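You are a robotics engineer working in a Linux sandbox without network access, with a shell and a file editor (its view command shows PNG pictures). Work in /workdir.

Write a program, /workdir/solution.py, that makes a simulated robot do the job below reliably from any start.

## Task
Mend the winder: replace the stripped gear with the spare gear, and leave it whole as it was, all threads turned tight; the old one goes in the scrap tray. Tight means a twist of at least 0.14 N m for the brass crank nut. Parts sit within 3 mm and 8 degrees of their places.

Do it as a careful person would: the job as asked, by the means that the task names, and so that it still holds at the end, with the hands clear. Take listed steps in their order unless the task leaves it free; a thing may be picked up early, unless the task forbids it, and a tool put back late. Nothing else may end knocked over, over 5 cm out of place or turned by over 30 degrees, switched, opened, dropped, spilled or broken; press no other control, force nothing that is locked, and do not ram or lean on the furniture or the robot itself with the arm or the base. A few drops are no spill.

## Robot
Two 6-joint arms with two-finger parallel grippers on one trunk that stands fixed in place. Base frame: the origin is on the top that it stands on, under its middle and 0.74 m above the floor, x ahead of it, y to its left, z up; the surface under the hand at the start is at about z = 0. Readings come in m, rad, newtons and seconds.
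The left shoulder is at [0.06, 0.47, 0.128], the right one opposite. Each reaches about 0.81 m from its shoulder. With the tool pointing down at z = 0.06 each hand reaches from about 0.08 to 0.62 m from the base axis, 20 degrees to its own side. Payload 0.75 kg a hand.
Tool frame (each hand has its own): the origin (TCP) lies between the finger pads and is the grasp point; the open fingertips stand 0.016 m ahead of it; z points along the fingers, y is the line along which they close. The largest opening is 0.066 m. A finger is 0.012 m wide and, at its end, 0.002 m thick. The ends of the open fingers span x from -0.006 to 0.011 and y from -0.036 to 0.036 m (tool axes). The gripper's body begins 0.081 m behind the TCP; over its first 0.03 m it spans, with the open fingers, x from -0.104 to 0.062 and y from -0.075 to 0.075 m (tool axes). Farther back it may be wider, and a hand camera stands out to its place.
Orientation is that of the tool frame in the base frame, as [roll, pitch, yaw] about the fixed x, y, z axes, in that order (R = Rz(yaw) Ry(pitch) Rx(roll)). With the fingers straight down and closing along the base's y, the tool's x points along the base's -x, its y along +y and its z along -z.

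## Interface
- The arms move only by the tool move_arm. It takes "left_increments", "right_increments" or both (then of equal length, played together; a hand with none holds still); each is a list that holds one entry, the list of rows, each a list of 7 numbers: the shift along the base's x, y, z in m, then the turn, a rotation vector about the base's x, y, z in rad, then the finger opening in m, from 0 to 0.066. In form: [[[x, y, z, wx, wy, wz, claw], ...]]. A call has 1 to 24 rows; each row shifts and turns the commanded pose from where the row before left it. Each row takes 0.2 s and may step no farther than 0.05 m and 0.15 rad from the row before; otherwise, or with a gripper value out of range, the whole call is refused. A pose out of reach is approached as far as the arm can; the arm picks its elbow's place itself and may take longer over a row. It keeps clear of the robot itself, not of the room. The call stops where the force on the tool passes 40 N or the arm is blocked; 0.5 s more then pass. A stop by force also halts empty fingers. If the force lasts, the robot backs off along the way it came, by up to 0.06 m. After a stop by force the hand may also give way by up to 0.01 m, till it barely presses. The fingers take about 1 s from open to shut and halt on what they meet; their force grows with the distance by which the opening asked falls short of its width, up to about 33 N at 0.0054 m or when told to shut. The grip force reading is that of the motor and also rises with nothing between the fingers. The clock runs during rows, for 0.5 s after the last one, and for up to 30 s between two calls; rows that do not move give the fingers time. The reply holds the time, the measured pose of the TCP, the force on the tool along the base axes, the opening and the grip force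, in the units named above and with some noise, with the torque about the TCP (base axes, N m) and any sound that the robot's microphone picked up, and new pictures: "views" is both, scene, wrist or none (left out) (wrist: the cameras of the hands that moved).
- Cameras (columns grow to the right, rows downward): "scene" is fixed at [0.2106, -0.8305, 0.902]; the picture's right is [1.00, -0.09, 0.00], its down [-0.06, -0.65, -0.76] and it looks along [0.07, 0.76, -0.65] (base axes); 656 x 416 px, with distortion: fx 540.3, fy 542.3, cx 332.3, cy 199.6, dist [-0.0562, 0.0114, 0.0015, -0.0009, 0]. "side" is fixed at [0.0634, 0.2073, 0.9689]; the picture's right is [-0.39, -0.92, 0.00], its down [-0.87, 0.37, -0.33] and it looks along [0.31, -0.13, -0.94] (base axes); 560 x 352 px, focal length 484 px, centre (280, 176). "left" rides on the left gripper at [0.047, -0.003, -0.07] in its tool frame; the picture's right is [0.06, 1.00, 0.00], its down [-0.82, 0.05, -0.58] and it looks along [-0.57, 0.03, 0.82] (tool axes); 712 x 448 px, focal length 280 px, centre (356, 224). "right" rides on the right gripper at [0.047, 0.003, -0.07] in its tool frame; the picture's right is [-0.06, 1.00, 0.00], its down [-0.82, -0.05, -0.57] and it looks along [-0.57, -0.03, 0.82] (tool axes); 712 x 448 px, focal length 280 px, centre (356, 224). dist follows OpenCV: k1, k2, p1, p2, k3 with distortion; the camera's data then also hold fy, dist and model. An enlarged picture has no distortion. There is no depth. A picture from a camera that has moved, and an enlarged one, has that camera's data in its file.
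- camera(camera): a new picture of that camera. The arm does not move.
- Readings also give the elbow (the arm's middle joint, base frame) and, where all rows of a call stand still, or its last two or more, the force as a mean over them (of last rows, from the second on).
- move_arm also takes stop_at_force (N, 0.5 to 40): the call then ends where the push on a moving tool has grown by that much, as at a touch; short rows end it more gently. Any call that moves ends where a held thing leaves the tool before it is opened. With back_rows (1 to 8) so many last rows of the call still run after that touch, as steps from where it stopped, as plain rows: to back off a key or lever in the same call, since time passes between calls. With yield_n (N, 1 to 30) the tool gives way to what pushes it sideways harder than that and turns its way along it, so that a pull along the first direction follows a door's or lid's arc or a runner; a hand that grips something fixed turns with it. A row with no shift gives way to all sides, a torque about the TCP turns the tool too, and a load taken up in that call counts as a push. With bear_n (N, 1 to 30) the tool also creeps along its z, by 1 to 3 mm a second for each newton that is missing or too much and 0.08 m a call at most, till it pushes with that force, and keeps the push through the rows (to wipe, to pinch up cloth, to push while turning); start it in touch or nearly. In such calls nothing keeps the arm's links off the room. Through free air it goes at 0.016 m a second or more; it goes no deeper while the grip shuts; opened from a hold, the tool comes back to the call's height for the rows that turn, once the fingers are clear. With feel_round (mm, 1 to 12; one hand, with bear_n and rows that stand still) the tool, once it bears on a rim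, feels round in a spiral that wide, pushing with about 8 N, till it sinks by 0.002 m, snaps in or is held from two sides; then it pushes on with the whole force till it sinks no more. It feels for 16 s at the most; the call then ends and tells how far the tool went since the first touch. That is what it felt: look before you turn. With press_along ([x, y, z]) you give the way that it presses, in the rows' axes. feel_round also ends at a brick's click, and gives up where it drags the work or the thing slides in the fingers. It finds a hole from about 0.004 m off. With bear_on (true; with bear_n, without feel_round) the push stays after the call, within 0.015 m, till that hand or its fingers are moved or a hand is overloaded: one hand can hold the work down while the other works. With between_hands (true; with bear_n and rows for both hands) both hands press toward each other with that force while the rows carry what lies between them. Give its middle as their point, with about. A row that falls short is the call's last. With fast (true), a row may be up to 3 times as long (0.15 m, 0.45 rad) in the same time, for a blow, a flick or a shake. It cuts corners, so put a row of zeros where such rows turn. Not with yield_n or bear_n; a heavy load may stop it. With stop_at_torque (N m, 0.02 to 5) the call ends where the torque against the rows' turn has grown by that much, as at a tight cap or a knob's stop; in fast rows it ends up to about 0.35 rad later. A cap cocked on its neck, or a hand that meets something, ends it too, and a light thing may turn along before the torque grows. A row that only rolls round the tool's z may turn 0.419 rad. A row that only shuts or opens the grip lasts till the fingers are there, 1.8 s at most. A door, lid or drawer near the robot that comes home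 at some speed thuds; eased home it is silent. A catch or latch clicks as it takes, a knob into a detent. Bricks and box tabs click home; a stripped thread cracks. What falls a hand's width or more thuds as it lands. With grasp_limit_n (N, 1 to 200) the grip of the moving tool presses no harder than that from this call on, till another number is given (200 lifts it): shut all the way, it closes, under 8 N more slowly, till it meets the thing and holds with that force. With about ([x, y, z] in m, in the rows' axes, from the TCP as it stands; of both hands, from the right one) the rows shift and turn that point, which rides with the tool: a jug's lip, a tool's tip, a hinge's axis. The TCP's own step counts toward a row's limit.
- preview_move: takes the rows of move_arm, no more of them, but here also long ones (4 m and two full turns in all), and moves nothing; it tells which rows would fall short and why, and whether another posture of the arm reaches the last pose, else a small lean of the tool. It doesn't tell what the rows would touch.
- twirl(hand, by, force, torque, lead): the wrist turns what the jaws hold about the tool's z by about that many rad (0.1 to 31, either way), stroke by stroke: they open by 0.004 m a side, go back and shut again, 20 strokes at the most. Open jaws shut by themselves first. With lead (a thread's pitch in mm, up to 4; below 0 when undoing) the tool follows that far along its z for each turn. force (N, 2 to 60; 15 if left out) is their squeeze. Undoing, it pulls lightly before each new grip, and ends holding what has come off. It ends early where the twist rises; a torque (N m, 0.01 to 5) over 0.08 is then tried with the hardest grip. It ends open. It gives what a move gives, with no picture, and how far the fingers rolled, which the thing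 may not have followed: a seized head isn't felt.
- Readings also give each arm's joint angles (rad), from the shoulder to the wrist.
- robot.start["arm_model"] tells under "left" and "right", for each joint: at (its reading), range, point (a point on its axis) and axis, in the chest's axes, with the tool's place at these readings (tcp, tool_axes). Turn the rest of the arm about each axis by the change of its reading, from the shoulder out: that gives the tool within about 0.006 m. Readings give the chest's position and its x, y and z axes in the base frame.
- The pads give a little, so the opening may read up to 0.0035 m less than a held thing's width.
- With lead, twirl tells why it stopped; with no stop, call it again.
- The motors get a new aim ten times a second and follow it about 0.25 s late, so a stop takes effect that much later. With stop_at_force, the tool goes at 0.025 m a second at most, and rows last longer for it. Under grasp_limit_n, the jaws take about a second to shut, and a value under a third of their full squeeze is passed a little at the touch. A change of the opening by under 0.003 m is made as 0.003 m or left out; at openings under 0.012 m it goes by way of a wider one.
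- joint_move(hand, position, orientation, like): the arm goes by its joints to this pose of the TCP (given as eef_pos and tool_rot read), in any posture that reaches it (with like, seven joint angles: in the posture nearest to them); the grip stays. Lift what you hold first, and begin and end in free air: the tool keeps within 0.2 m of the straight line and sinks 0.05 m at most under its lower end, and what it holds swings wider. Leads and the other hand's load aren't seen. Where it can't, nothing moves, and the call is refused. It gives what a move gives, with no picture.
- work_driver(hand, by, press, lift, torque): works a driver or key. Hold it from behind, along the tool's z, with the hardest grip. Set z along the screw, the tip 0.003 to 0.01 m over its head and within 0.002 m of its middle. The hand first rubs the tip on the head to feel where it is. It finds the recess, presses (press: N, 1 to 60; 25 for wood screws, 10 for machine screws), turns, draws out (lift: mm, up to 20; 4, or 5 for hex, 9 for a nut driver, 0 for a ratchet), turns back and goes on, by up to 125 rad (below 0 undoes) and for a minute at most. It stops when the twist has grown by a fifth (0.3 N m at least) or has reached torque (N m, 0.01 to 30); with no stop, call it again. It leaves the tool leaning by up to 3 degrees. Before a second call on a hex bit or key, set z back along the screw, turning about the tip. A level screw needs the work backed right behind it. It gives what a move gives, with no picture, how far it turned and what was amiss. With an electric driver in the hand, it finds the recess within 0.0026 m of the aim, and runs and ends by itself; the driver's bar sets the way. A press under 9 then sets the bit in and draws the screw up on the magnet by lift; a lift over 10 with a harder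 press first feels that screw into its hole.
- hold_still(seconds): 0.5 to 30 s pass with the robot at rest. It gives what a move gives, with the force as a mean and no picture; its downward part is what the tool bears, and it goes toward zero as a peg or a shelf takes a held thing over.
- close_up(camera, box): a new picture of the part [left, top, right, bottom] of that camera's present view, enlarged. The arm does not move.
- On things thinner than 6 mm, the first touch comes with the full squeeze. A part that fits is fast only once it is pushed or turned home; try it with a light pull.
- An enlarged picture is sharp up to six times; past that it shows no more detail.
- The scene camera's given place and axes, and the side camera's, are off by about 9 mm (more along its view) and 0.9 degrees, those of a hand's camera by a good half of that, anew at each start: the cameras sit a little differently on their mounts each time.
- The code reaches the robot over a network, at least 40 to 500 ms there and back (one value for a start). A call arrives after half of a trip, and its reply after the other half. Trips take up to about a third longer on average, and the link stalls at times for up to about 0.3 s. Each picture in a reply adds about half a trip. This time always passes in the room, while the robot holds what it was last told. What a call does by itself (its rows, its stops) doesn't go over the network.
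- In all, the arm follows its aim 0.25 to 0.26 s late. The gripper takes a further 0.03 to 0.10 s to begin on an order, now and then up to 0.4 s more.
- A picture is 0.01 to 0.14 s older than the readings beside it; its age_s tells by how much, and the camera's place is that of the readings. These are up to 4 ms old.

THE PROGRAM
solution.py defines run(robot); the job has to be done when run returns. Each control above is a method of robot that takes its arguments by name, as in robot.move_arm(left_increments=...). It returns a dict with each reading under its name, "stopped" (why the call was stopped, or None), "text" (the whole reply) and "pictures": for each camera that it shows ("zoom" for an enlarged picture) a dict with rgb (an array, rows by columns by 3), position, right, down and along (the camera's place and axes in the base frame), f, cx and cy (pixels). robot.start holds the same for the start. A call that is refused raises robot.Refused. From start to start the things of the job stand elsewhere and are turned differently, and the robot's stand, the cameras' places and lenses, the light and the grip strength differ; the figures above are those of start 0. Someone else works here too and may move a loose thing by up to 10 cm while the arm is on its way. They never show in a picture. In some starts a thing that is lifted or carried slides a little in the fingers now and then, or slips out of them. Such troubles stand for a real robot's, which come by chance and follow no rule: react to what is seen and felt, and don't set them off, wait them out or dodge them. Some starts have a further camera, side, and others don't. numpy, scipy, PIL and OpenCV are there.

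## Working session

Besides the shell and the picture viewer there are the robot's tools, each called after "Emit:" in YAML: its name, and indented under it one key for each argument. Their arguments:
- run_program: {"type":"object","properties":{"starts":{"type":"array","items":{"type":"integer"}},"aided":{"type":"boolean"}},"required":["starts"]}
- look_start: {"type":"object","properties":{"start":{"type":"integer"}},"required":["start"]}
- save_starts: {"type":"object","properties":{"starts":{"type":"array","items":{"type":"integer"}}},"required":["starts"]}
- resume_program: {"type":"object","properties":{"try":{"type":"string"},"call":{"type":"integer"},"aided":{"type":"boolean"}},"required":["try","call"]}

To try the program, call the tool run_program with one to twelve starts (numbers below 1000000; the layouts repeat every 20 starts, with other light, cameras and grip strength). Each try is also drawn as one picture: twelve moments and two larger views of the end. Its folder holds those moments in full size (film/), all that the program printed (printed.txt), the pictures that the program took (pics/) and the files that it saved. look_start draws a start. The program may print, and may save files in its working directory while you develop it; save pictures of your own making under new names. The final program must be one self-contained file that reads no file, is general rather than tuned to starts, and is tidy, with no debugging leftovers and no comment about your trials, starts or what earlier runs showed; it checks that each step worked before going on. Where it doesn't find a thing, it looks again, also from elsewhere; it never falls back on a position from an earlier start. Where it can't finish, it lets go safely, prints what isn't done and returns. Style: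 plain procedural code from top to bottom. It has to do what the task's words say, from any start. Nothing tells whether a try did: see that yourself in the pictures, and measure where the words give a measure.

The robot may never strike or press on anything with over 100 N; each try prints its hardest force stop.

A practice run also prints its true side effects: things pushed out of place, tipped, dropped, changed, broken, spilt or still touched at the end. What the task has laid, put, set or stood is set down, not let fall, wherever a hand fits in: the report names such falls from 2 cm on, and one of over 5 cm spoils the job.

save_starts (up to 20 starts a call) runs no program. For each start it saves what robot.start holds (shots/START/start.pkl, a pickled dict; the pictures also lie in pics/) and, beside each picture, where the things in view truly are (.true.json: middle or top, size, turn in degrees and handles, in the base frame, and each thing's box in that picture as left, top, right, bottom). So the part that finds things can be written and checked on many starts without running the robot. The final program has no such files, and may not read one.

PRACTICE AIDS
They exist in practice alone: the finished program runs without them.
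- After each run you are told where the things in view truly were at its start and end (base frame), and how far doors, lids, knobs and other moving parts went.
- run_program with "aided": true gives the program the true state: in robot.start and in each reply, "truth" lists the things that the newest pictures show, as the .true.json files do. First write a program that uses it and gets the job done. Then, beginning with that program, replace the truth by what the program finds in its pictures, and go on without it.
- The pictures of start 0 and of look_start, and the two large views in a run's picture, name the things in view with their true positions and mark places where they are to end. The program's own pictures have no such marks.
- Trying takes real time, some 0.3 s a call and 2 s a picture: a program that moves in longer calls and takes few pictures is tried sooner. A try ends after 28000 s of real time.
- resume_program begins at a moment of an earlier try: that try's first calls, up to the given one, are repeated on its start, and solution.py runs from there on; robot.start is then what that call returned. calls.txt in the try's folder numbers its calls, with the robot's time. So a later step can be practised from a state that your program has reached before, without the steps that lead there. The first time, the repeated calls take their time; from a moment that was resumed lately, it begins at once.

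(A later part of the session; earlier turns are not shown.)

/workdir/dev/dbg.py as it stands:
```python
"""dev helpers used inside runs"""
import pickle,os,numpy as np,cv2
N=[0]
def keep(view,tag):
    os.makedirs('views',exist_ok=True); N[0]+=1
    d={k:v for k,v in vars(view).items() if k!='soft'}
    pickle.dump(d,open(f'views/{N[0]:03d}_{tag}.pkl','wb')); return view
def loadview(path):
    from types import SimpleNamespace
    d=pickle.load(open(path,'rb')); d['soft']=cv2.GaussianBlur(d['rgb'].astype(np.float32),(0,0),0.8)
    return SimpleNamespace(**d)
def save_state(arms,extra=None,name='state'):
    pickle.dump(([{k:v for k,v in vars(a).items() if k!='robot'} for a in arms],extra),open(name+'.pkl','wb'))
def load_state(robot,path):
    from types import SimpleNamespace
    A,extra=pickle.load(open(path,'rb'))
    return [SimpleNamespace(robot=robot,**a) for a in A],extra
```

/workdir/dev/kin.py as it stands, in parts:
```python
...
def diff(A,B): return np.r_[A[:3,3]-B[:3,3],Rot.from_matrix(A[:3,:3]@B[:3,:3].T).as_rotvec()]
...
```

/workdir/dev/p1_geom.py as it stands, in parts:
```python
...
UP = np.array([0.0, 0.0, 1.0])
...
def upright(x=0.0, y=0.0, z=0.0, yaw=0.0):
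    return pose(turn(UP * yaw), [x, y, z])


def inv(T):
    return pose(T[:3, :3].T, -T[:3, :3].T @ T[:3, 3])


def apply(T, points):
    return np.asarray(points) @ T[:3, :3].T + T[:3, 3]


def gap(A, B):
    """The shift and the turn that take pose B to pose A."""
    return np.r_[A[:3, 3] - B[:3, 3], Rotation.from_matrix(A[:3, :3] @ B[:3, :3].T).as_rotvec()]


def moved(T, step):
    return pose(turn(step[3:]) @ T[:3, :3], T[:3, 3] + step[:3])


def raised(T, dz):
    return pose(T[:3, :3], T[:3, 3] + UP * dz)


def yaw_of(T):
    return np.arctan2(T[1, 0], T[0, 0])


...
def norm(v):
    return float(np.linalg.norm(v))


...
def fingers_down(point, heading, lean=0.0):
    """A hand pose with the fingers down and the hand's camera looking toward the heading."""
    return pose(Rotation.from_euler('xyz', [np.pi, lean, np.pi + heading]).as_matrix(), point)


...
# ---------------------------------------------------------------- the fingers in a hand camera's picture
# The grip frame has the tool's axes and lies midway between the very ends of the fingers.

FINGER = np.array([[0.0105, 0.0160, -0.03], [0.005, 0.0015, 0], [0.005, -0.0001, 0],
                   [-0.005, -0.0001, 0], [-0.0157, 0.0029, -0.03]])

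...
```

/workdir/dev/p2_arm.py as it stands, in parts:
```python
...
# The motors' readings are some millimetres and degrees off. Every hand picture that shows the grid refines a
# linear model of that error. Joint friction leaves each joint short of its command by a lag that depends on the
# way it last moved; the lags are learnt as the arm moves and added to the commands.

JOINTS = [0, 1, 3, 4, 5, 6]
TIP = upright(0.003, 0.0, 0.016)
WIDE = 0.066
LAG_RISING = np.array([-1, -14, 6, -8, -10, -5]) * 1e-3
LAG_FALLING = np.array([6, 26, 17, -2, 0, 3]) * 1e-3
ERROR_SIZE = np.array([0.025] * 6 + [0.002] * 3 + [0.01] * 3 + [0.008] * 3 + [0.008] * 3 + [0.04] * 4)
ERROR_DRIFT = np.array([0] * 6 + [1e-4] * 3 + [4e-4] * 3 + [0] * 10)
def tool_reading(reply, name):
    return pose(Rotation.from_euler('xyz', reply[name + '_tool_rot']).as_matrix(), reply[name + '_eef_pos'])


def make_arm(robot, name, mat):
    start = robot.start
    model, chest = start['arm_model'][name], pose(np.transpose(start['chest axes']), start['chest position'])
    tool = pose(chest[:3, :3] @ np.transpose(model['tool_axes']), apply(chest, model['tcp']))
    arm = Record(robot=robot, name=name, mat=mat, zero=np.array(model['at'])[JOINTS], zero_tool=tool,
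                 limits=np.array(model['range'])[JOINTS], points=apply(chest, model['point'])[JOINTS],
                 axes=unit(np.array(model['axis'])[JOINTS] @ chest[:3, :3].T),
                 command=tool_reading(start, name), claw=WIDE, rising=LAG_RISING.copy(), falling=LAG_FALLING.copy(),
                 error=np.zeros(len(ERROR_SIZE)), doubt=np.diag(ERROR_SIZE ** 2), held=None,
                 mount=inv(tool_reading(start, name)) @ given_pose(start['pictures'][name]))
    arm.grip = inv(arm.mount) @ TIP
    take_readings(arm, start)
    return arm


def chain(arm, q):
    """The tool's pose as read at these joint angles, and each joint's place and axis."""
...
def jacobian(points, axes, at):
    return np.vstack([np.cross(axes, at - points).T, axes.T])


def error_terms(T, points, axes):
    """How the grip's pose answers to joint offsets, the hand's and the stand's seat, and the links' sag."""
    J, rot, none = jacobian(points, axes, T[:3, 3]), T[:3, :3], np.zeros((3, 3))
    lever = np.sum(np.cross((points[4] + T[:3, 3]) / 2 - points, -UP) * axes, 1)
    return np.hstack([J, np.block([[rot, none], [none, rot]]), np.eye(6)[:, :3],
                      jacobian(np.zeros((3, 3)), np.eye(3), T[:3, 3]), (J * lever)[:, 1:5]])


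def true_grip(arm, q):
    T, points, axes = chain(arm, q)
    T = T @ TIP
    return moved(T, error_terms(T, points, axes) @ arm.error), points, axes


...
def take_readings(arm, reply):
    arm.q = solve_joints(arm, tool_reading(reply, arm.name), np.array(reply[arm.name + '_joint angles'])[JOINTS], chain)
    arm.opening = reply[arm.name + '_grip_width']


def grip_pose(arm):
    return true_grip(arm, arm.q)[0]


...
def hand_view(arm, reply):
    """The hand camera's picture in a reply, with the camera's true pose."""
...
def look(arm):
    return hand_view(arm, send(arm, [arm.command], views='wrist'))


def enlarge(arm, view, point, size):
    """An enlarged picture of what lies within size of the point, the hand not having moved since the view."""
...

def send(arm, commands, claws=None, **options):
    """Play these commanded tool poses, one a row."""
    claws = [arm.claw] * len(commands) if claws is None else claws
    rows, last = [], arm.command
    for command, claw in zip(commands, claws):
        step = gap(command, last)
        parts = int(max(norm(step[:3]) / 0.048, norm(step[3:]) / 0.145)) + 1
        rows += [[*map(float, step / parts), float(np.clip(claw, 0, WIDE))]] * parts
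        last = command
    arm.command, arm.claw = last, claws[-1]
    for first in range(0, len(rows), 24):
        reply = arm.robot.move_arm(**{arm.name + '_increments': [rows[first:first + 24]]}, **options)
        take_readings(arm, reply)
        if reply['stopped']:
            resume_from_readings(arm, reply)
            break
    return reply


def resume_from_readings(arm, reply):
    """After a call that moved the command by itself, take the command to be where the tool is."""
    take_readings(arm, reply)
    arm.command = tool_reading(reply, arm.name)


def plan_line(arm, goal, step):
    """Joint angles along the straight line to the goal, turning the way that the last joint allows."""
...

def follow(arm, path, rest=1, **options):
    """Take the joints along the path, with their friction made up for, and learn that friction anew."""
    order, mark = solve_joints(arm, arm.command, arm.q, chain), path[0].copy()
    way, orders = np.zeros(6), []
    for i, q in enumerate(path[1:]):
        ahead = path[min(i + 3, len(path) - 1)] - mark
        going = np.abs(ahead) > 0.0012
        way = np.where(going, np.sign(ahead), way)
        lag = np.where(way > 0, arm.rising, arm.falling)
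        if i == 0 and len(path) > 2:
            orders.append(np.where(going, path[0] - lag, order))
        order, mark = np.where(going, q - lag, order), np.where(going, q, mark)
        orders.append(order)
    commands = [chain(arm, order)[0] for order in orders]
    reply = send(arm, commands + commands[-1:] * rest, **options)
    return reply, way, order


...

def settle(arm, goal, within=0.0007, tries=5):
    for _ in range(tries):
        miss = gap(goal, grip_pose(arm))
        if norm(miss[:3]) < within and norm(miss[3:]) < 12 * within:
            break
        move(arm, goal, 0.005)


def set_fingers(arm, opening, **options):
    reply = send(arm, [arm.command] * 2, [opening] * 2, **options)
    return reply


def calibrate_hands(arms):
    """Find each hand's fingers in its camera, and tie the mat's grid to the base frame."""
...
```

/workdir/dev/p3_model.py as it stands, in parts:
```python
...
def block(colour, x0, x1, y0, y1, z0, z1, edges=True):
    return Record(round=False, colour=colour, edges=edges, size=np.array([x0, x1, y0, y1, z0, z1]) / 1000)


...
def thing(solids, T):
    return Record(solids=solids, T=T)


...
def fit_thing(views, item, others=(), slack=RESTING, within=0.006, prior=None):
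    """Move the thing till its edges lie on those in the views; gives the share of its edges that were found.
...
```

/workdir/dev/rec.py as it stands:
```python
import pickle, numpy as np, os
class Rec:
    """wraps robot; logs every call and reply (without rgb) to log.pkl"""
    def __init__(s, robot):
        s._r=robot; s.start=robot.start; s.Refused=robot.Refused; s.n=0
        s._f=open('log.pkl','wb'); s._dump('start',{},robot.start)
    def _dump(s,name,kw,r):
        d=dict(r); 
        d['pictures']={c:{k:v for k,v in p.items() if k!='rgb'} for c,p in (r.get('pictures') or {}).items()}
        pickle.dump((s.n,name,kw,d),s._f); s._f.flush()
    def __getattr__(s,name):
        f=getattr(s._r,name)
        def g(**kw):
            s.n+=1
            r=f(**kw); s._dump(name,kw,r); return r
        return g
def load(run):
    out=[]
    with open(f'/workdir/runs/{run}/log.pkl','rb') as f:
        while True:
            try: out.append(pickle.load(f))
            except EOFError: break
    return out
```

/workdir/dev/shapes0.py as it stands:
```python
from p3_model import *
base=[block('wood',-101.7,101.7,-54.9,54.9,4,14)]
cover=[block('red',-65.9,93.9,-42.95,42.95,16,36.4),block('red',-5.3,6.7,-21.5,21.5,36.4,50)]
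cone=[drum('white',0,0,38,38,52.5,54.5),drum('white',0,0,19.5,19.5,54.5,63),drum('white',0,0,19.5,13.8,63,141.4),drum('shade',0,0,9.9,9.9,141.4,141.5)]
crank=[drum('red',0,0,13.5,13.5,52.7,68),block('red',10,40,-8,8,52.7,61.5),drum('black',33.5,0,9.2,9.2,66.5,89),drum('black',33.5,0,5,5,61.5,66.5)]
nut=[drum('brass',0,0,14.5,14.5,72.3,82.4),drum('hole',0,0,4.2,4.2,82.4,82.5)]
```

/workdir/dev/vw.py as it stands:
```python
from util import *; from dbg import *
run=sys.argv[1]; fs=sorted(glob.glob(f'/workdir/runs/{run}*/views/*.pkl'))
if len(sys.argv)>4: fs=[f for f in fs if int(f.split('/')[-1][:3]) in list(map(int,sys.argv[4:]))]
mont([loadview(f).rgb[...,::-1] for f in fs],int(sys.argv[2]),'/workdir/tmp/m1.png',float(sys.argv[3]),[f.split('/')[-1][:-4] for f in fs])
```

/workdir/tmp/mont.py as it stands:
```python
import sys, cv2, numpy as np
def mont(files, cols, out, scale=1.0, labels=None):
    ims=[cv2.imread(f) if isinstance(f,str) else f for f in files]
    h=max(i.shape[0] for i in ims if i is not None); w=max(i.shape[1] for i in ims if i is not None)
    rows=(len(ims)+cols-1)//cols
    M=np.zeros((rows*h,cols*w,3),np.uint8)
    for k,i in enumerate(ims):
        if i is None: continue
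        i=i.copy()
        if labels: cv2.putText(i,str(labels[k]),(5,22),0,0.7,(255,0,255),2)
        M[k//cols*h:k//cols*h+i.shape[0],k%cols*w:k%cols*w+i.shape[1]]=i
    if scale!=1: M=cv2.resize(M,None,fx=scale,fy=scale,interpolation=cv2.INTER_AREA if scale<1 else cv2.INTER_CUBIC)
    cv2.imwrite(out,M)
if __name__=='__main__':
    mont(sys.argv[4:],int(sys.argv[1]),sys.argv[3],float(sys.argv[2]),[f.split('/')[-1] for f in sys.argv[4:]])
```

```bash
cd /workdir/dev && cat > an12.py <<'E'
from p2_arm import *
from util import *
from rec import load
import types
np.set_printoptions(precision=2,suppress=True,linewidth=200)
ALL=[]
for run in ('011_start14','011_start7'):
    D=pickle.load(open(f'/workdir/runs/{run}/D.pkl','rb')); L=load(run)
    for h in ('left','right'):
        a=make_arm(types.SimpleNamespace(start=L[0][3]),h,None)
        E=[d for d in D if d[0]==h]
        X=[];Y=[]
        for _,way,qc,q0,q1,q2,(T,P,A),f,m in E:
            Ji=np.linalg.inv(jacobian(P,A,T[:3,3])); B=Ji@np.block([[np.eye(3),np.zeros((3,3))],[np.zeros((3,3)),T[:3,:3]]])
            for j in range(6):
                lev=lambda p:np.cross(p-P[j],-UP)@A[j]
                x=np.zeros((6,3)); x[j]=[1,way[j],lev(P[4])*10]
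                X.append(np.r_[B[j],x.ravel()]);Y.append((q2[j]-qc[j])*1e3)
        X=np.array(X);Y=np.array(Y)
        reg=np.r_[[1e-2]*6,np.tile([1,1e-3,3e-1],6)]
        c=np.linalg.solve(X.T@X+np.diag(reg),X.T@Y); r=(Y-X@c).reshape(-1,6)
        print(run,h,c[:6],c[6:].reshape(6,3).T)
        C=np.array([jacobian(d[6][1],d[6][2],d[6][0][:3,3])@x for d,x in zip(E,r)])
        print(' cart rms',C.std(0),'joint rms',r.std(0)); print(np.corrcoef(r.T))
        cmd=[chain(a,d[2])[0] for d in E]
        V=np.array([np.r_[T[:3,3],Rotation.from_matrix(T[:3,:3]).as_euler('xyz')] for T in cmd])
        ALL.append((V,C,np.array([d[2] for d in E]),r))
for k in range(6):
    per=1/np.arange(50,3000,0.5) if k<3 else 1/np.arange(5,400,0.05)
    p=sum(np.abs(np.exp(2j*np.pi*np.outer(1/per,V[:,k]))@(C[:,k]/C[:,k].std()))**2/len(V) for V,C,_,_ in ALL)/4
    i=np.argmax(p); print('cart',k,per[i]*1e3,p[i])
    per=1/np.arange(0.2,400,0.05)
    p=sum(np.abs(np.exp(2j*np.pi*np.outer(1/per,Q[:,k]))@(r[:,k]/r[:,k].std()))**2/len(Q) for _,_,Q,r in ALL)/4
    i=np.argmax(p); print('  joint',k,per[i]*1e3,p[i])
E
python3 an12.py
```

```text
011_start14 left [  0.28   1.32   4.37   7.42 -11.47  -1.45] [[  2.55   0.01   0.16  -0.31  -1.52   0.01]
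 [ -2.13 -14.29  -5.77  -1.53  -4.26  -3.03]
 [  0.     4.72   2.5   -0.     0.     0.  ]]
 cart rms [0.81 0.72 1.07 2.69 2.87 2.47] joint rms [2.23 3.37 3.76 2.28 3.5  2.7 ]
[[ 1.    0.03 -0.02 -0.32  0.11  0.5 ]
 [ 0.03  1.   -0.53  0.02  0.13 -0.14]
 [-0.02 -0.53  1.   -0.23 -0.65  0.03]
 [-0.32  0.02 -0.23  1.    0.25  0.01]
 [ 0.11  0.13 -0.65  0.25  1.    0.06]
 [ 0.5  -0.14  0.03  0.01  0.06  1.  ]]
011_start14 right [ -1.94   0.35   3.73   1.23 -11.83  -0.07] [[ -0.4   -3.62   0.19  -0.6   -1.73  -0.  ]
 [ -2.06 -16.01  -5.74  -2.66  -4.11  -3.29]
 [  0.     6.34   1.88   0.01   0.     0.  ]]
 cart rms [0.77 0.66 0.74 2.34 2.47 2.41] joint rms [2.31 2.79 3.94 2.11 3.03 2.79]
[[ 1.   -0.06  0.01 -0.54 -0.03  0.55]
 [-0.06  1.   -0.78 -0.07  0.45 -0.01]
 [ 0.01 -0.78  1.    0.03 -0.66  0.02]
 [-0.54 -0.07  0.03  1.    0.04 -0.38]
 [-0.03  0.45 -0.66  0.04  1.   -0.06]
 [ 0.55 -0.01  0.02 -0.38 -0.06  1.  ]]
011_start7 left [ -0.86   1.54   6.21  -0.58 -16.29  -3.73] [[  2.1   -1.75   0.09  -0.52  -1.05   0.04]
 [ -1.52 -14.97  -5.66  -2.45  -3.28  -1.86]
 [  0.     5.35   2.05  -0.     0.    -0.  ]]
 cart rms [0.83 1.06 0.94 2.72 2.51 2.51] joint rms [3.4  3.75 3.8  2.27 2.47 3.07]
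[[ 1.    0.13 -0.33 -0.3   0.14  0.71]
 [ 0.13  1.   -0.73 -0.14  0.39  0.11]
 [-0.33 -0.73  1.    0.17 -0.68 -0.16]
 [-0.3  -0.14  0.17  1.   -0.19 -0.27]
 [ 0.14  0.39 -0.68 -0.19  1.    0.11]
 [ 0.71  0.11 -0.16 -0.27  0.11  1.  ]]
011_start7 right [ -0.71  -0.6    3.19  -0.4  -12.01   0.67] [[ -0.35  -1.55   0.17  -0.03  -0.27  -0.  ]
 [ -2.77 -14.2   -8.01  -2.27  -4.01  -3.02]
 [  0.     5.37   1.77  -0.     0.     0.  ]]
 cart rms [0.69 0.67 1.04 2.68 2.34 2.46] joint rms [2.47 3.05 4.14 2.51 4.06 2.8 ]
[[ 1.    0.19 -0.18 -0.55  0.16  0.56]
 [ 0.19  1.   -0.57 -0.06  0.2   0.01]
 [-0.18 -0.57  1.    0.15 -0.8  -0.14]
 [-0.55 -0.06  0.15  1.   -0.18 -0.28]
 [ 0.16  0.2  -0.8  -0.18  1.    0.17]
 [ 0.56  0.01 -0.14 -0.28  0.17  1.  ]]
cart 0 0.8521516829995739 3.6366111682644187
  joint 0 5.802146794313898 2.719101536359002
cart 1 0.7158196134574087 3.614602275904963
  joint 1 13.661202185792352 3.132664373969212
cart 2 5.813953488372093 3.5335627497618787
  joint 2 4.134794293983875 3.6428334151275554
cart 3 6.59848234905974 3.3163483740410316
  joint 3 327.86885245901647 2.7212116286017087
cart 4 3.523608174770978 3.427471838918021
  joint 4 4.1034058268362745 3.013062266502208
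cart 5 5.858230814294103 4.154405361798775
  joint 5 5.196154845414395 3.7365664049883565
```

```bash
cd /workdir/dev
python3 - <<'E'
import re
s=open('p2_arm.py').read()
s=s.replace('''# linear model of that error. Joint friction leaves each joint short of its command by a lag that depends on the
# way it last moved; the lags are learnt as the arm moves and added to the commands.''','''# linear model of that error. Each joint sags under the arm's weight and stops short of its command by its
# friction; the commands make up for both, and end in the middle of the friction's band, where nothing creeps.''')
s=s.replace('''LAG_RISING = np.array([-1, -14, 6, -8, -10, -5]) * 1e-3
LAG_FALLING = np.array([6, 26, 17, -2, 0, 3]) * 1e-3
''','''FRICTION = np.array([2.3, 15, 6, 2.3, 4, 3]) * 1e-3
SAG = np.array([0, 0.052, 0.02, 0, 0, 0])
''')
s=s.replace('''command=tool_reading(start, name), claw=WIDE, rising=LAG_RISING.copy(), falling=LAG_FALLING.copy(),
                 error=np.zeros(len(ERROR_SIZE)), doubt''','''claw=WIDE, error=np.zeros(len(ERROR_SIZE)), doubt''')
s=s.replace('''    take_readings(arm, start)
    return arm
''','''    take_readings(arm, start)
    arm.command = chain(arm, at_rest(arm, arm.q))[0]
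    return arm
''')
s=s.replace('''def error_terms(''','''def at_rest(arm, q):
    """The joint command under which the arm would rest at q if it had no friction."""
    _, points, axes = chain(arm, q)
    return q - SAG * np.sum(np.cross(points[4] - points, -UP) * axes, 1)


def error_terms(''')
a=s.index('def follow('); b=s.index('def settle(')
s=s[:a]+'''def follow(arm, path, learn=True, relax=True, dwell=2, **options):
    """Take the joints along the path, and from where they end learn how far the command has drifted."""
    mark, way, orders = path[0], np.zeros(6), []
    for i, q in enumerate(path[1:]):
        ahead = path[min(i + 3, len(path) - 1)] - mark
        going = np.abs(ahead) > 0.001
        way = np.where(going, np.sign(ahead), way)
        if i == 0:
            orders.append(at_rest(arm, mark) + way * FRICTION)
        mark = np.where(going, q, mark)
        orders.append(at_rest(arm, mark) + way * FRICTION)
    orders += orders[-1:] * dwell + [at_rest(arm, mark)] * relax
    reply = send(arm, [chain(arm, order)[0] for order in orders], **options)
    if learn and not reply['stopped']:
        miss, went = arm.q - mark, (arm.q - path[0]) * way
        band = np.where(way == 0, FRICTION, 0)
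        drift = np.where((way == 0) | (went > 0.002), 0.8, 1.0) * (miss - np.clip(miss, -band, band))
        arm.command = chain(arm, orders[-1] + drift)[0]
    return reply


def move(arm, goal, step=0.025, **options):
    """Take the grip straight to the goal, by at most step a row."""
    return follow(arm, plan_line(arm, goal, step), **options)


'''+s[b:]
open('p2_arm.py','w').write(s)
E
cd .. && cat > solution.py <<'E'
import sys; sys.path.insert(0,'/workdir/dev')
from shapes0 import *
from rec import Rec
from dbg import *
np.set_printoptions(precision=1,suppress=True,linewidth=200)
def run(robot):
    robot=Rec(robot)
    mat=Record(phase=np.zeros(2))
    arms=[make_arm(robot,n,mat) for n in ('left','right')]; L=arms[0]
    rng=np.random.default_rng(1); F=open('out.txt','w')
    def e(g): m=gap(grip_pose(L),g)*1e3; return '(%4.1f %4.1f %4.1f|%2.0f)'%(*m[:3],norm(m[3:]))
    for k in range(10):
        g=fingers_down([rng.uniform(.2,.38),rng.uniform(.08,.16),0.2],rng.uniform(-2.5,-0.5))
        move(L,g,0.04); s=e(g)
        for i in range(4): move(L,g,0.005); s+=e(g)
        print('S',s,file=F); s=''
        mode=k%3
        for i in range(4):
            g=raised(g,-0.003)
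            if mode==0: move(L,g,0.005)
            if mode==1: move(L,g,0.005,relax=False,dwell=0)
            if mode==2: move(L,g,0.005,relax=False,dwell=1)
            s+=e(g)
        print(mode,s,file=F); s=''
        g=raised(g,0.015); move(L,g,0.005); s+=e(g); g=raised(g,-0.015); move(L,g,0.003); s+=e(g)
        for a in (-0.8,1.6,-1.6,0.8):
            n=int(abs(a)/0.41)+1; z=L.command[:3,2]
            r=robot.move_arm(left_increments=[[[0,0,0,*map(float,z*a/n),0.066]]*n]); take_readings(L,r); L.command=L.command@upright(yaw=a)
            g=g@upright(-0.003)@upright(yaw=a)@upright(0.003); s+=e(g)
        print('R',s,file=F); F.flush()
E
```

```text
(no output)
```

Emit:
run_program:
  starts: [14]

```text
start 14: the program ran to its end; ended at 241 s after 150 calls; force stops 0; side effects: none; picture: runs/013_start14/film.png
truly, at the start (base frame, m): wool winder base middle [0.24, 0.133, 0.05], turned -90.0 degrees; large black gear middle [0.24, 0.083, 0.042], turned -90.0 degrees; spare gear middle [0.208, -0.076, 0.013], turned -61.0 degrees; red gear cover middle [0.24, 0.119, 0.033], turned -90.0 degrees; white winding cone middle [0.24, 0.177, 0.097], turned -90.0 degrees; red crank middle [0.24, 0.067, 0.071], turned -90.0 degrees; brass crank nut middle [0.24, 0.083, 0.076], turned -90.0 degrees; winder scrap top [0.415, -0.106, 0.004], turned -105.0 degrees; yellow t-shirt middle [0.3, -0.43, 0.04], its own corners (two of the hem, then the upper outer ends) [[0.287, -0.46, 0.012], [0.296, -0.402, 0.007], [0.271, -0.344, 0.006], [0.354, -0.48, 0.006]], the middle of its top edge [0.304, -0.387, 0.051], 17% lying open; cream sewing basket middle [0.402, -0.422, 0.028], turned -90.0 degrees; pink t-shirt middle [0.503, -0.425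, 0.037], its own corners (two of the hem, then the upper outer ends) [[0.459, -0.426, 0.006], [0.504, -0.439, 0.006], [0.553, -0.503, 0.006], [0.495, -0.322, 0.009]], the middle of its top edge [0.553, -0.396, 0.007], 20% lying open; blue tray middle [0.314, 0.448, 0.007], turned -95.0 degrees; wool winder leaflet middle [0.607, 0.155, 0.133], turned -90.0 degrees
truly, at the end (base frame, m): wool winder base middle [0.24, 0.133, 0.05], turned -90.0 degrees; large black gear middle [0.24, 0.083, 0.042], turned -90.0 degrees; spare gear middle [0.208, -0.076, 0.013], turned -61.0 degrees; red gear cover middle [0.24, 0.119, 0.033], turned -90.0 degrees; white winding cone middle [0.24, 0.177, 0.097], turned -90.0 degrees; red crank middle [0.24, 0.067, 0.071], turned -90.0 degrees; brass crank nut middle [0.24, 0.083, 0.076], turned -90.0 degrees; winder scrap top [0.415, -0.106, 0.004], turned -105.0 degrees; yellow spares tray middle [0.208, -0.076, 0.007], turned -61.0 degrees; yellow t-shirt middle [0.3, -0.43, 0.04], its own corners (two of the hem, then the upper outer ends) [[0.287, -0.46, 0.012], [0.296, -0.402, 0.007], [0.271, -0.344, 0.006], [0.354, -0.48, 0.006]], the middle of its top edge [0.304, -0.387, 0.051], 17% lying open; yellow corner tile middle [0.01, 0.11, 0.012], turned -91.0 degrees; scrap tray middle [0.415, -0.106, 0.013], turned -105.0 degrees; cream sewing basket middle [0.402, -0.422, 0.028], turned -90.0 degrees; pink t-shirt middle [0.503, -0.425, 0.037], its own corners (two of the hem, then the upper outer ends) [[0.459, -0.426, 0.006], [0.504, -0.439, 0.006], [0.553, -0.503, 0.006], [0.495, -0.322, 0.009]], the middle of its top edge [0.553, -0.396, 0.007], 20% lying open; wool winder leaflet middle [0.607, 0.155, 0.133], turned -90.0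 degrees; blue tray middle [0.314, 0.448, 0.007], turned -95.0 degrees
```

```bash
cat /workdir/runs/013_start14/out.txt
```

```text
S ( 0.7 -0.3  0.1| 9)(-0.7  0.8  0.1| 6)( 0.5 -0.9 -1.0| 5)( 0.0 -0.5 -0.3| 3)(-0.7  0.5 -0.2| 4)
0 ( 1.3 -0.2  1.9| 7)( 0.2 -0.0 -1.3| 5)( 0.5  0.4  1.5| 2)(-0.7  0.1  0.1| 3)
R (-0.8  1.0 -3.7| 7)(-0.2 -0.6  1.1| 6)(-0.0  0.4  1.0|11)(-0.7 -0.6  1.4|14)( 0.2 -0.7  1.6|10)(-0.5 -0.9  1.6|15)
S (-1.1  1.6  5.1| 6)(-0.1 -1.0 -0.3| 2)(-0.1 -1.0 -0.2| 5)(-0.1  0.3  1.5| 4)( 1.5 -1.4 -0.0| 9)
1 (-0.3 -0.7 -1.6| 4)(-0.1  0.3 -3.7| 9)( 0.5 -0.2 -0.7| 1)( 0.8 -0.2  2.4| 2)
R ( 0.0  2.0  1.7| 5)(-0.1 -0.3 -3.4| 4)(-0.1 -0.0 -2.6|13)( 1.4 -0.2 -2.9| 9)( 1.0  0.4 -2.7| 9)( 0.4  0.6 -2.4|19)
S (-0.0 -0.5 -1.6| 3)( 0.3  0.4 -1.4| 5)( 1.2 -0.4  0.5| 6)( 0.4  0.2  2.0| 2)( 0.8 -0.4 -0.6| 7)
2 (-0.2  0.4 -0.7| 3)( 0.1 -0.4  2.9| 6)(-0.3  0.6 -0.7| 3)(-0.5 -0.3 -2.0| 4)
R (-0.3  1.0  4.2| 2)(-0.3  0.2 -0.1| 4)(-0.6 -0.3  0.5|13)(-0.0 -0.1  0.5|15)(-0.2 -0.4  0.4|12)(-0.8  0.1  0.6|16)
S ( 0.4 -2.2  0.1| 4)( 0.5  1.1 -0.0| 6)( 0.2  1.4 -0.1| 2)(-0.1 -0.0  1.4| 6)(-0.2 -0.4 -2.4|11)
0 (-0.0 -0.2 -0.5| 3)(-0.0  0.3  0.7| 4)( 0.3  0.3 -0.0| 2)(-0.4 -0.6  1.5| 2)
R (-0.6  1.1 -0.8| 4)(-1.0 -0.3  1.4| 5)(-0.5 -0.4  1.3|11)(-0.0  0.0  1.3|13)(-0.3  0.0  1.2|11)(-0.3  0.4  1.3|11)
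S ( 0.5  1.2 -0.8| 3)(-0.8 -0.1  0.4| 4)( 0.1 -0.4  0.4| 5)(-0.8 -0.2 -0.4| 4)( 0.5 -0.7 -0.4| 7)
1 (-0.4  0.6 -1.6| 4)(-0.5  0.1  1.2| 8)(-0.8 -0.5  1.6| 3)( 1.0 -0.0 -1.8| 2)
R ( 1.7  0.3 -1.2| 4)( 0.8  1.1 -0.1| 4)( 0.8  1.0 -0.1|14)( 0.9  0.8 -0.1| 8)( 0.9  1.2 -0.1|16)( 0.1  0.1 -0.1| 7)
S (-1.6  0.9 -0.5| 6)(-0.7  0.1  3.2| 4)(-0.3 -0.5 -0.6| 3)(-0.1 -0.6 -0.3| 2)( 0.5 -0.2 -1.7| 6)
2 ( 0.4 -1.3  1.0| 5)(-0.1 -0.1 -0.8| 2)( 0.5  0.3 -0.3| 5)(-0.3  0.6  0.7| 4)
R (-1.0  1.7 -3.2| 8)( 0.9 -1.4  4.0| 9)( 0.1 -2.0  3.9|10)( 0.6 -1.7  3.5|12)( 0.4 -0.9  3.6|12)( 0.4 -0.8  3.7|13)
S ( 1.8 -0.2 -2.5| 3)( 0.6  0.7 -0.9| 3)(-2.2 -1.4  1.5| 1)(-0.3  1.0  0.1| 3)(-0.4  0.8  0.2| 3)
0 (-0.8  0.3  0.9| 7)(-0.4  0.1 -0.1| 4)( 0.6  0.5 -0.3| 4)( 0.3 -0.5 -0.6| 5)
R (-1.2  0.1 -2.0| 8)( 0.6 -1.0  3.5| 5)(-0.2 -1.2  2.9|18)( 0.7 -0.8  1.0|10)( 0.2 -0.2  1.0|17)( 0.5 -0.3  1.1|10)
S ( 0.1  0.7 -2.1|10)( 1.0 -1.2 -1.1| 7)( 0.5 -0.2 -0.5| 4)( 0.1  0.4 -0.7| 2)(-1.3  0.4 -0.9| 3)
1 (-0.5  0.1  0.5| 3)( 0.5 -0.1  1.5| 4)(-0.8  0.0 -1.4| 6)(-0.1  0.8  0.7| 3)
R ( 0.4  0.6  1.9| 1)( 1.3 -0.5  0.3| 7)( 0.8 -0.8  0.2| 6)( 0.8 -0.6  0.2|18)( 0.2 -0.4  0.5|11)( 0.3 -0.5  0.4|17)
S (-0.6  0.3  1.2| 4)( 0.1 -0.3  0.6| 3)( 0.8  0.3 -0.8| 3)( 0.6  0.1 -0.7| 3)( 0.1  0.4  0.4| 3)
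2 (-0.1 -0.6 -1.2| 4)(-0.5 -0.1 -1.4| 4)( 0.4  0.1 -0.3|11)(-0.5 -0.7  2.5| 8)
R (-1.0  1.9  0.2| 4)(-0.3 -1.3  1.4| 7)( 0.0 -1.1  1.5|13)( 0.5 -0.5  1.6|18)(-0.4 -1.5  1.7|14)(-0.3 -1.0  2.6|16)
S ( 2.3 -0.8 -2.2| 6)(-1.9 -0.6 -0.2| 3)( 1.0  0.2 -0.3| 3)( 0.3  1.0 -0.2| 2)(-0.6  0.5 -0.0| 6)
0 (-0.6 -1.0  2.4| 4)( 0.1  0.3  1.2| 3)(-0.5 -0.5 -2.0| 2)(-0.5 -0.8  0.2| 4)
R (-0.8  1.7  1.6| 6)( 0.4 -0.2  0.3| 4)( 0.0 -0.4  0.5|12)( 0.4 -0.2  0.7| 6)( 1.3 -0.3  0.6| 9)( 1.4 -0.4  0.6|10)
```

```bash
cd /workdir && cat > solution.py <<'E'
import sys; sys.path.insert(0,'/workdir/dev')
from shapes0 import *
from rec import Rec
from dbg import *
np.set_printoptions(precision=1,suppress=True,linewidth=200)
def run(robot):
    robot=Rec(robot)
    mat=Record(phase=np.zeros(2))
    arms=[make_arm(robot,n,mat) for n in ('left','right')]; F=open('out.txt','w')
    for a,s in zip(arms,(1,-1)): move(a,fingers_down([0.40,s*0.30,0.22],0),0.04)
    sgn=1
    def go(rows,**o):
        d={}
        for a in arms:
            d[a.name+'_increments']=[[[0,sgn*y,z,0,0,0,0.066] for y,z in rows]]
            a.command=moved(a.command,np.array([0,sgn*sum(y for y,z in rows),sum(z for y,z in rows),0,0,0]))
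        r=robot.move_arm(**d,**o)
        for a in arms: take_readings(a,r)
        return [gap(chain(a,a.q)[0],a.command)[:3]*1e3 for a in arms]
    modes={'1x2':([(.002,0)],{}),'1x5':([(.005,0)],{}),'6x.33':([(.00033,0)]*6,{}),'1x2+5z':([(.002,0)]+[(0,0)]*5,{}),'zig':([(.001,.005),(.001,-.005)],{}),'1x1':([(.001,0)],{}),'1x2slow':([(.002,0)],dict(stop_at_force=39)),'1x2fast':([(.002,0)],dict(fast=True))}
    for k,(rows,o) in modes.items():
        sgn=-sgn; go([(.004,0)]*3)
        E=np.array([go(rows,**o) for i in range(18)])
        print(k,'diff rms',np.diff(E,axis=0).std((0,1)).round(2).tolist(),'rms',E.std(0).mean(0).round(2).tolist(),file=F); print('   ',E[:,0,1],file=F); print('   ',E[:,1,1],file=F); F.flush()
E
```

```text
(no output)
```

Emit:
run_program:
  starts: [14]

```text
start 14: the program ran to its end; ended at 173 s after 154 calls; force stops 0; side effects: none; picture: runs/014_start14/film.png
truly, at the start (base frame, m): wool winder base middle [0.24, 0.133, 0.05], turned -90.0 degrees; large black gear middle [0.24, 0.083, 0.042], turned -90.0 degrees; spare gear middle [0.208, -0.076, 0.013], turned -61.0 degrees; red gear cover middle [0.24, 0.119, 0.033], turned -90.0 degrees; white winding cone middle [0.24, 0.177, 0.097], turned -90.0 degrees; red crank middle [0.24, 0.067, 0.071], turned -90.0 degrees; brass crank nut middle [0.24, 0.083, 0.076], turned -90.0 degrees; winder scrap top [0.415, -0.106, 0.004], turned -105.0 degrees; yellow t-shirt middle [0.3, -0.43, 0.04], its own corners (two of the hem, then the upper outer ends) [[0.287, -0.46, 0.012], [0.296, -0.402, 0.007], [0.271, -0.344, 0.006], [0.354, -0.48, 0.006]], the middle of its top edge [0.304, -0.387, 0.051], 17% lying open; cream sewing basket middle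 [0.402, -0.422, 0.028], turned -90.0 degrees; pink t-shirt middle [0.503, -0.425, 0.037], its own corners (two of the hem, then the upper outer ends) [[0.459, -0.426, 0.006], [0.504, -0.439, 0.006], [0.553, -0.503, 0.006], [0.495, -0.322, 0.009]], the middle of its top edge [0.553, -0.396, 0.007], 20% lying open; blue tray middle [0.314, 0.448, 0.007], turned -95.0 degrees; wool winder leaflet middle [0.607, 0.155, 0.133], turned -90.0 degrees
truly, at the end (base frame, m): wool winder base middle [0.24, 0.133, 0.05], turned -90.0 degrees; large black gear middle [0.24, 0.083, 0.042], turned -90.0 degrees; spare gear middle [0.208, -0.076, 0.013], turned -61.0 degrees; red gear cover middle [0.24, 0.119, 0.033], turned -90.0 degrees; white winding cone middle [0.24, 0.177, 0.097], turned -90.0 degrees; red crank middle [0.24, 0.067, 0.071], turned -90.0 degrees; brass crank nut middle [0.24, 0.083, 0.076], turned -90.0 degrees; winder scrap top [0.415, -0.106, 0.004], turned -105.0 degrees; blue tray middle [0.314, 0.448, 0.007], turned -95.0 degrees; cream sewing basket middle [0.402, -0.422, 0.028], turned -90.0 degrees; pink t-shirt middle [0.503, -0.425, 0.037], its own corners (two of the hem, then the upper outer ends) [[0.459, -0.426, 0.006], [0.504, -0.439, 0.006], [0.553, -0.503, 0.006], [0.495, -0.322, 0.009]], the middle of its top edge [0.553, -0.396, 0.007], 20% lying open; yellow t-shirt middle [0.3, -0.43, 0.04], its own corners (two of the hem, then the upper outer ends) [[0.287, -0.46, 0.012], [0.296, -0.402, 0.007], [0.271, -0.344, 0.006], [0.354, -0.48, 0.006]], the middle of its top edge [0.304, -0.387, 0.051], 17% lying open; scrap tray middle [0.415, -0.106, 0.013], turned -105.0 degrees; wool winder leaflet middle [0.607, 0.155, 0.133], turned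 -90.0 degrees; yellow spares tray middle [0.208, -0.076, 0.007], turned -61.0 degrees
```

```bash
cat /workdir/runs/014_start14/out.txt
```

```text
1x2 diff rms [0.59, 0.56, 0.46] rms [0.61, 0.49, 0.46]
    [1.8 0.8 0.8 1.1 1.  1.2 1.6 1.4 2.1 1.5 2.2 1.9 1.9 1.3 2.  1.3 1.7 2.3]
    [3.6 3.2 3.7 2.6 2.8 2.3 2.3 1.9 2.3 2.8 2.1 3.4 2.7 3.4 3.2 3.  2.6 2.4]
1x5 diff rms [0.54, 0.53, 1.02] rms [0.57, 0.63, 1.41]
    [-2.6 -3.1 -3.1 -2.  -2.8 -3.6 -3.4 -3.9 -3.9 -3.4 -3.4 -3.2 -2.7 -2.5 -1.7 -2.2 -1.8 -1.5]
    [-0.2 -1.  -0.7 -1.2 -1.7 -1.1 -1.7 -2.4 -1.3 -1.7 -1.3 -1.5 -1.8 -2.  -2.3 -1.9 -1.3 -1.1]
6x.33 diff rms [0.57, 0.62, 0.59] rms [0.63, 1.16, 1.24]
    [0.5 0.8 1.4 0.6 1.2 1.5 1.3 3.  2.6 2.9 2.5 3.  2.7 3.6 4.4 3.6 4.  5. ]
    [3.  3.7 3.8 4.1 4.4 3.9 4.2 4.7 4.9 5.5 5.  5.  5.9 6.5 5.  5.8 6.4 6.6]
1x2+5z diff rms [0.56, 0.54, 0.68] rms [0.7, 0.54, 1.5]
    [0.6 0.9 1.1 1.2 0.8 1.  1.1 1.  0.5 0.5 0.7 0.2 1.  1.3 1.5 0.8 1.  1.7]
    [3.1 2.  1.9 2.  1.8 2.1 2.1 2.1 2.7 3.6 3.2 2.2 0.7 1.1 1.1 2.  2.1 1.5]
zig diff rms [0.64, 0.6, 0.75] rms [0.88, 0.52, 1.08]
    [3.2 4.  3.8 4.6 4.5 4.  3.7 3.4 4.  3.  3.3 3.9 3.7 3.2 3.9 3.9 4.1 4.3]
    [6.  7.1 7.  7.  6.6 6.7 6.4 6.4 7.1 6.3 5.2 6.4 7.1 6.9 6.  5.3 5.4 6.3]
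1x1 diff rms [0.35, 0.48, 0.71] rms [0.61, 0.58, 2.27]
    [0.8 1.6 1.6 1.7 1.8 2.  2.5 1.6 1.7 1.3 0.4 1.  1.  1.2 1.  1.  0.9 0.3]
    [1.6 2.2 2.8 3.1 2.5 3.2 2.3 2.1 1.6 2.2 2.  1.5 1.8 1.2 1.1 1.4 1.7 1.4]
1x2slow diff rms [0.48, 0.52, 0.7] rms [0.66, 0.61, 1.61]
    [3.1 3.5 3.6 3.6 3.5 3.3 3.9 3.9 5.  4.9 4.4 4.1 4.6 4.6 5.  4.7 4.2 3.7]
    [5.4 4.8 5.7 5.7 5.8 5.8 6.4 6.5 7.4 6.2 6.7 6.5 5.9 6.7 7.2 6.7 6.1 5.8]
1x2fast diff rms [0.52, 0.53, 0.77] rms [0.65, 0.49, 1.55]
    [ 0.7 -0.   0.2  0.1  0.7  0.3  1.   0.3  1.1  1.7  0.9  0.7  0.7  1.3  0.8  1.2  0.7  0.3]
    [1.9 3.  1.9 1.6 1.8 1.7 1.9 1.9 1.6 1.3 0.9 0.7 1.4 1.4 1.  1.5 2.  2.6]
```

```bash
cd /workdir/dev
ls ../runs/008_start14/views ../runs/010_start14/views | tr '\n' ' '; python3 vw.py 008 3 0.62 1 2 3 4 5 6 7 8 9
```

```text
../runs/008_start14/views: 001_v.pkl 002_v.pkl 003_vz.pkl 004_vz.pkl 005_v.pkl 006_vz.pkl 007_v.pkl 008_vz.pkl 009_v.pkl 010_vz.pkl 011_v.pkl 012_v.pkl 013_v.pkl 014_vz.pkl 015_vz.pkl 016_vz.pkl 017_v.pkl 018_v.pkl 019_v.pkl 020_vz.pkl 021_v.pkl 022_v.pkl 023_v.pkl 024_vz.pkl 025_vz.pkl  ../runs/010_start14/views: 001_s.pkl 002_sz.pkl 003_s.pkl 004_sz.pkl 005_s.pkl 006_sz.pkl 007_s.pkl 008_sz.pkl 009_s.pkl 010_sz.pkl 011_s.pkl 012_sz.pkl 013_s.pkl 014_sz.pkl 015_s.pkl 016_sz.pkl 017_s.pkl 018_sz.pkl 019_s.pkl 020_sz.pkl 021_s.pkl 022_sz.pkl 023_s.pkl 024_sz.pkl 025_s.pkl 026_sz.pkl 027_s.pkl 028_sz.pkl 
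```

View /workdir/tmp/m1.png

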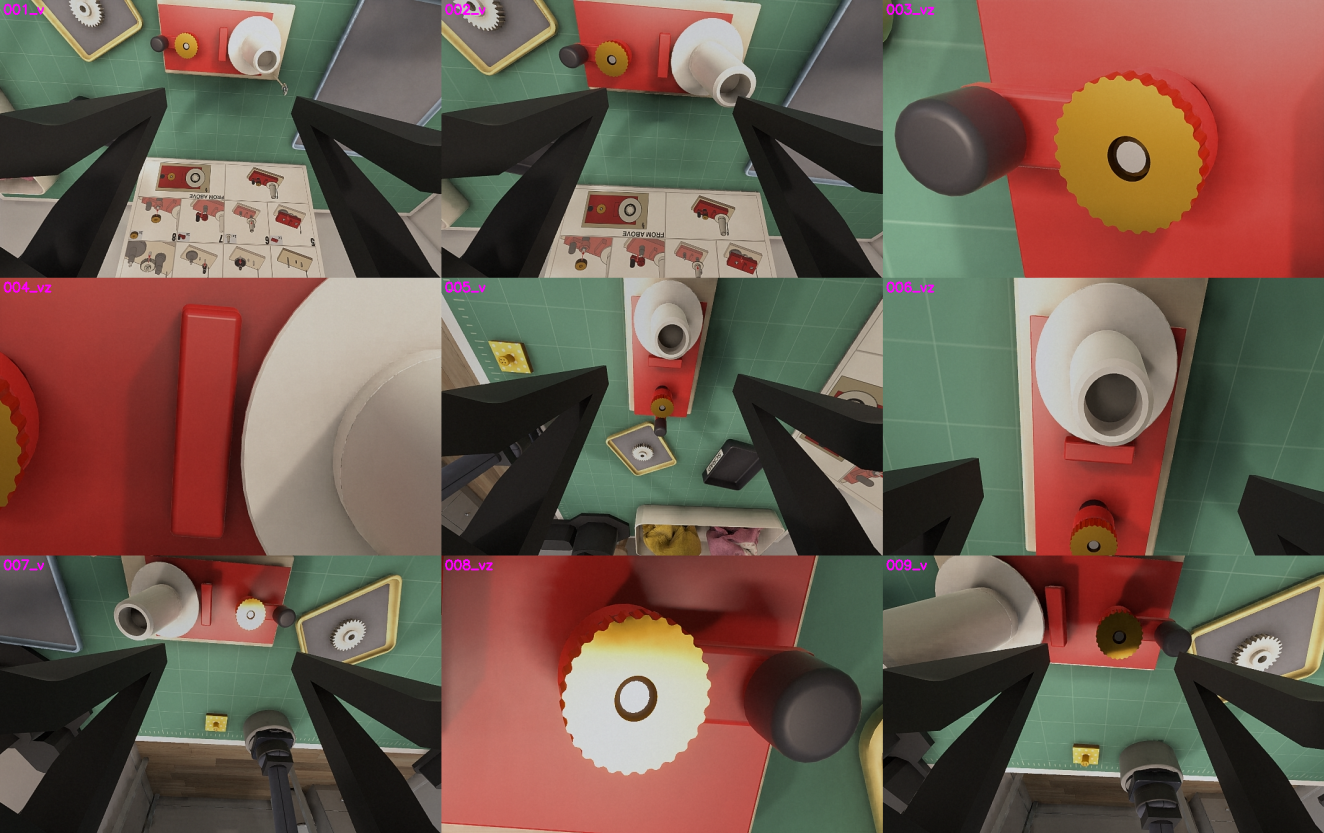

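```bash
cd /workdir/dev && python3 - <<'E'
s=open('p2_arm.py').read()
a=s.index('def send('); b=s.index('def resume_from_readings(')
s=s[:a]+'''def send(arm, commands, claws=None, **options):
    """Play these commanded tool poses, one a row."""
    claws = [arm.claw] * len(commands) if claws is None else claws
    rows, previous = [], arm.command
    for command, claw in zip(commands, claws):
        step = gap(command, previous)
        rolling = norm(step[:3]) < 1e-6 and norm(np.cross(step[3:], command[:3, 2])) < 1e-6
        parts = int(max(norm(step[:3]) / 0.048, norm(step[3:]) / (0.41 if rolling else 0.145))) + 1
        for left in range(parts, 0, -1):
            row = (step / parts if rolling else gap(command, arm.command) / left)
            row = np.r_[row[:3].round(4), row[3:].round(3)]
            rows.append([*map(float, row), float(np.clip(claw, 0, WIDE))])
            arm.command = moved(arm.command, row)
        previous = command
    arm.claw = claws[-1]
    for first in range(0, len(rows), 24):
        reply = arm.robot.move_arm(**{arm.name + '_increments': [rows[first:first + 24]]}, **options)
        take_readings(arm, reply)
        if reply['stopped']:
            resume_from_readings(arm, reply)
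            break
    return reply


'''+s[b:]
s=s.replace("np.where((way == 0) | (went > 0.002), 0.8, 1.0) *","np.where((way == 0) | (went > 0.002), 0.5, 0.8) *")
a=s.index('def settle('); b=s.index('def set_fingers(')
s=s[:a]+'''def settle(arm, goal, across=0.0006, height=0.001, angle=0.015, tries=8):
    """Bring the grip this near to the goal, stirring as few joints as will do."""
    allowed = np.array([across, across, height] + [angle] * 3)
    for _ in range(tries):
        T, points, axes = true_grip(arm, arm.q)
        miss, J = gap(goal, T) / allowed, jacobian(points, axes, T[:3, 3])
        if max(norm(miss[:2]), abs(miss[2]), norm(miss[3:])) < 1:
            return True
        scatter, best = np.linalg.solve(J, np.diag(SCATTER)), None
        for used in map(np.array, itertools.product((False, True), repeat=6)):
            A = J * used / allowed[:, None]
            change = np.linalg.solve(A.T @ A + np.eye(6), A.T @ miss)
            left = np.abs(miss - A @ change)
            cost = np.sum((A @ scatter) ** 2) + np.sum(left ** 2) + 60 * np.sum(np.maximum(left - 0.55, 0))
            if used.any() and (best is None or cost < best[0]):
                best = cost, change
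        follow(arm, np.array([arm.q, arm.q + best[1]]), least=1e-5)
    return False


'''+s[b:]
s=s.replace("dwell=2, **options","dwell=1, least=0.001, **options").replace("np.abs(ahead) > 0.001","np.abs(ahead) > least")
s=s.replace("SAG = ","SCATTER = np.array([0.6] * 3 + [2.0] * 3) * 1e-3\nSAG = ")
s=s.replace("TIP = upright(0.003, 0.0, 0.016)","TIP = upright(0.0, 0.0, 0.016)")
open('p2_arm.py','w').write(s)
s=open('p1_geom.py').read()
s=s.replace("from types import","import itertools\nfrom types import")
s=s.replace('''FINGER = np.array([[0.0105, 0.0160, -0.03], [0.005, 0.0015, 0], [0.005, -0.0001, 0],
                   [-0.005, -0.0001, 0], [-0.0157, 0.0029, -0.03]])''','''FINGER = np.array([[0.0138, 0.0160, -0.03], [0.0083, 0.0015, 0], [0.0083, -0.0001, 0],
                   [-0.0017, -0.0001, 0], [-0.0124, 0.0029, -0.03]])''')
s=s.replace("# The grip frame has the tool's axes and lies midway between the very ends of the fingers.","# The grip frame has the tool's axes and lies on the last joint's axis, level with the very ends of the fingers.")
open('p1_geom.py','w').write(s)
E
cd .. && cat > solution.py <<'E'
import sys; sys.path.insert(0,'/workdir/dev')
from shapes0 import *
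from rec import Rec
from dbg import *
np.set_printoptions(precision=1,suppress=True,linewidth=200)
def run(robot):
    robot=Rec(robot); F=open('out.txt','w')
    def P(*a): print(robot.n,*a,file=F,flush=True)
    mat=Record(phase=np.zeros(2))
    arms=[make_arm(robot,n,mat) for n in ('left','right')]; L,R=arms
    calibrate_hands(arms); P(mat.phase*1e3)
    W=upright(0.24,0.133,0,-np.pi/2)
    def G(p,hd,lean=0): return fingers_down(apply(W,p),yaw_of(W)+hd,lean)
    def rel(): return (inv(W)@grip_pose(L))[:3,3]*1000
    def others(): return [thing(crank,W@upright(0.05)),thing(nut,W@upright(0.05)),thing(cone,W@upright(-0.044))]
    for p,hd in (([0.03,0,0.2],0),([0.05,0.03,0.16],0.8),([0.05,-0.03,0.16],-0.8),([0.05,0,0.11],0)):
        move(L,G(p,hd),0.04); v=keep(look(L),'v')
        B=thing(base+cover,W); sb=fit_thing([v],B,others(),within=0.01); W=B.T; P(v.exact,sb,W[:2,3]*1000,np.degrees(yaw_of(W)))
    g=G([0.0515,0,0.0735],0)
    set_fingers(L,0.038); move(L,raised(g,0.012)); P(settle(L,raised(g,0.012),0.001,0.002),rel())
    move(L,g,0.005); P(settle(L,g,0.0007),rel()); save_state(arms,W,f's{robot.n}')
    for k in range(16):
        c=L.command; r=send(L,[c@upright(yaw=0.8)]); c=L.command; a=rel()
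        e=c@upright(yaw=-1.6)
        r=send(L,[c]*3+[e,e],[0]*5,grasp_limit_n=20); b=rel(); w=L.opening; m=r['left_moment']
        c=L.command; r2=send(L,[c,c,c@upright(yaw=0.8)],[0.038]*3,views='wrist')
        v=keep(hand_view(L,r2),'s'); z=keep(enlarge(L,v,apply(W,[.05,0,.08]),0.022),'sz')
        B=thing(base+cover,W); sb=fit_thing([v],B,others()); W=B.T
        N=thing(nut,W@upright(0.05)); sn=fit_thing([z],N,[thing(crank,W@upright(0.05)),B],slack=[2e-4,2e-4,0.01,1e-3,1e-3,1e-3],within=0.004)
        P(k,w,a,b,m,r['stopped'],r.get('sound'),'W',W[:2,3]*1000,round(np.degrees(yaw_of(W)),2),round(sb,2),'nut',(inv(W)@N.T)[:3,3]*1000,round(sn,2))
        rise=np.clip(N.T[2,3],0,0.012); g=G([0.0515,0,0.0735+rise],0); settle(L,g,0.0008,0.0012)
        save_state(arms,W,f's{robot.n}')
E
```

```text
(no output)
```

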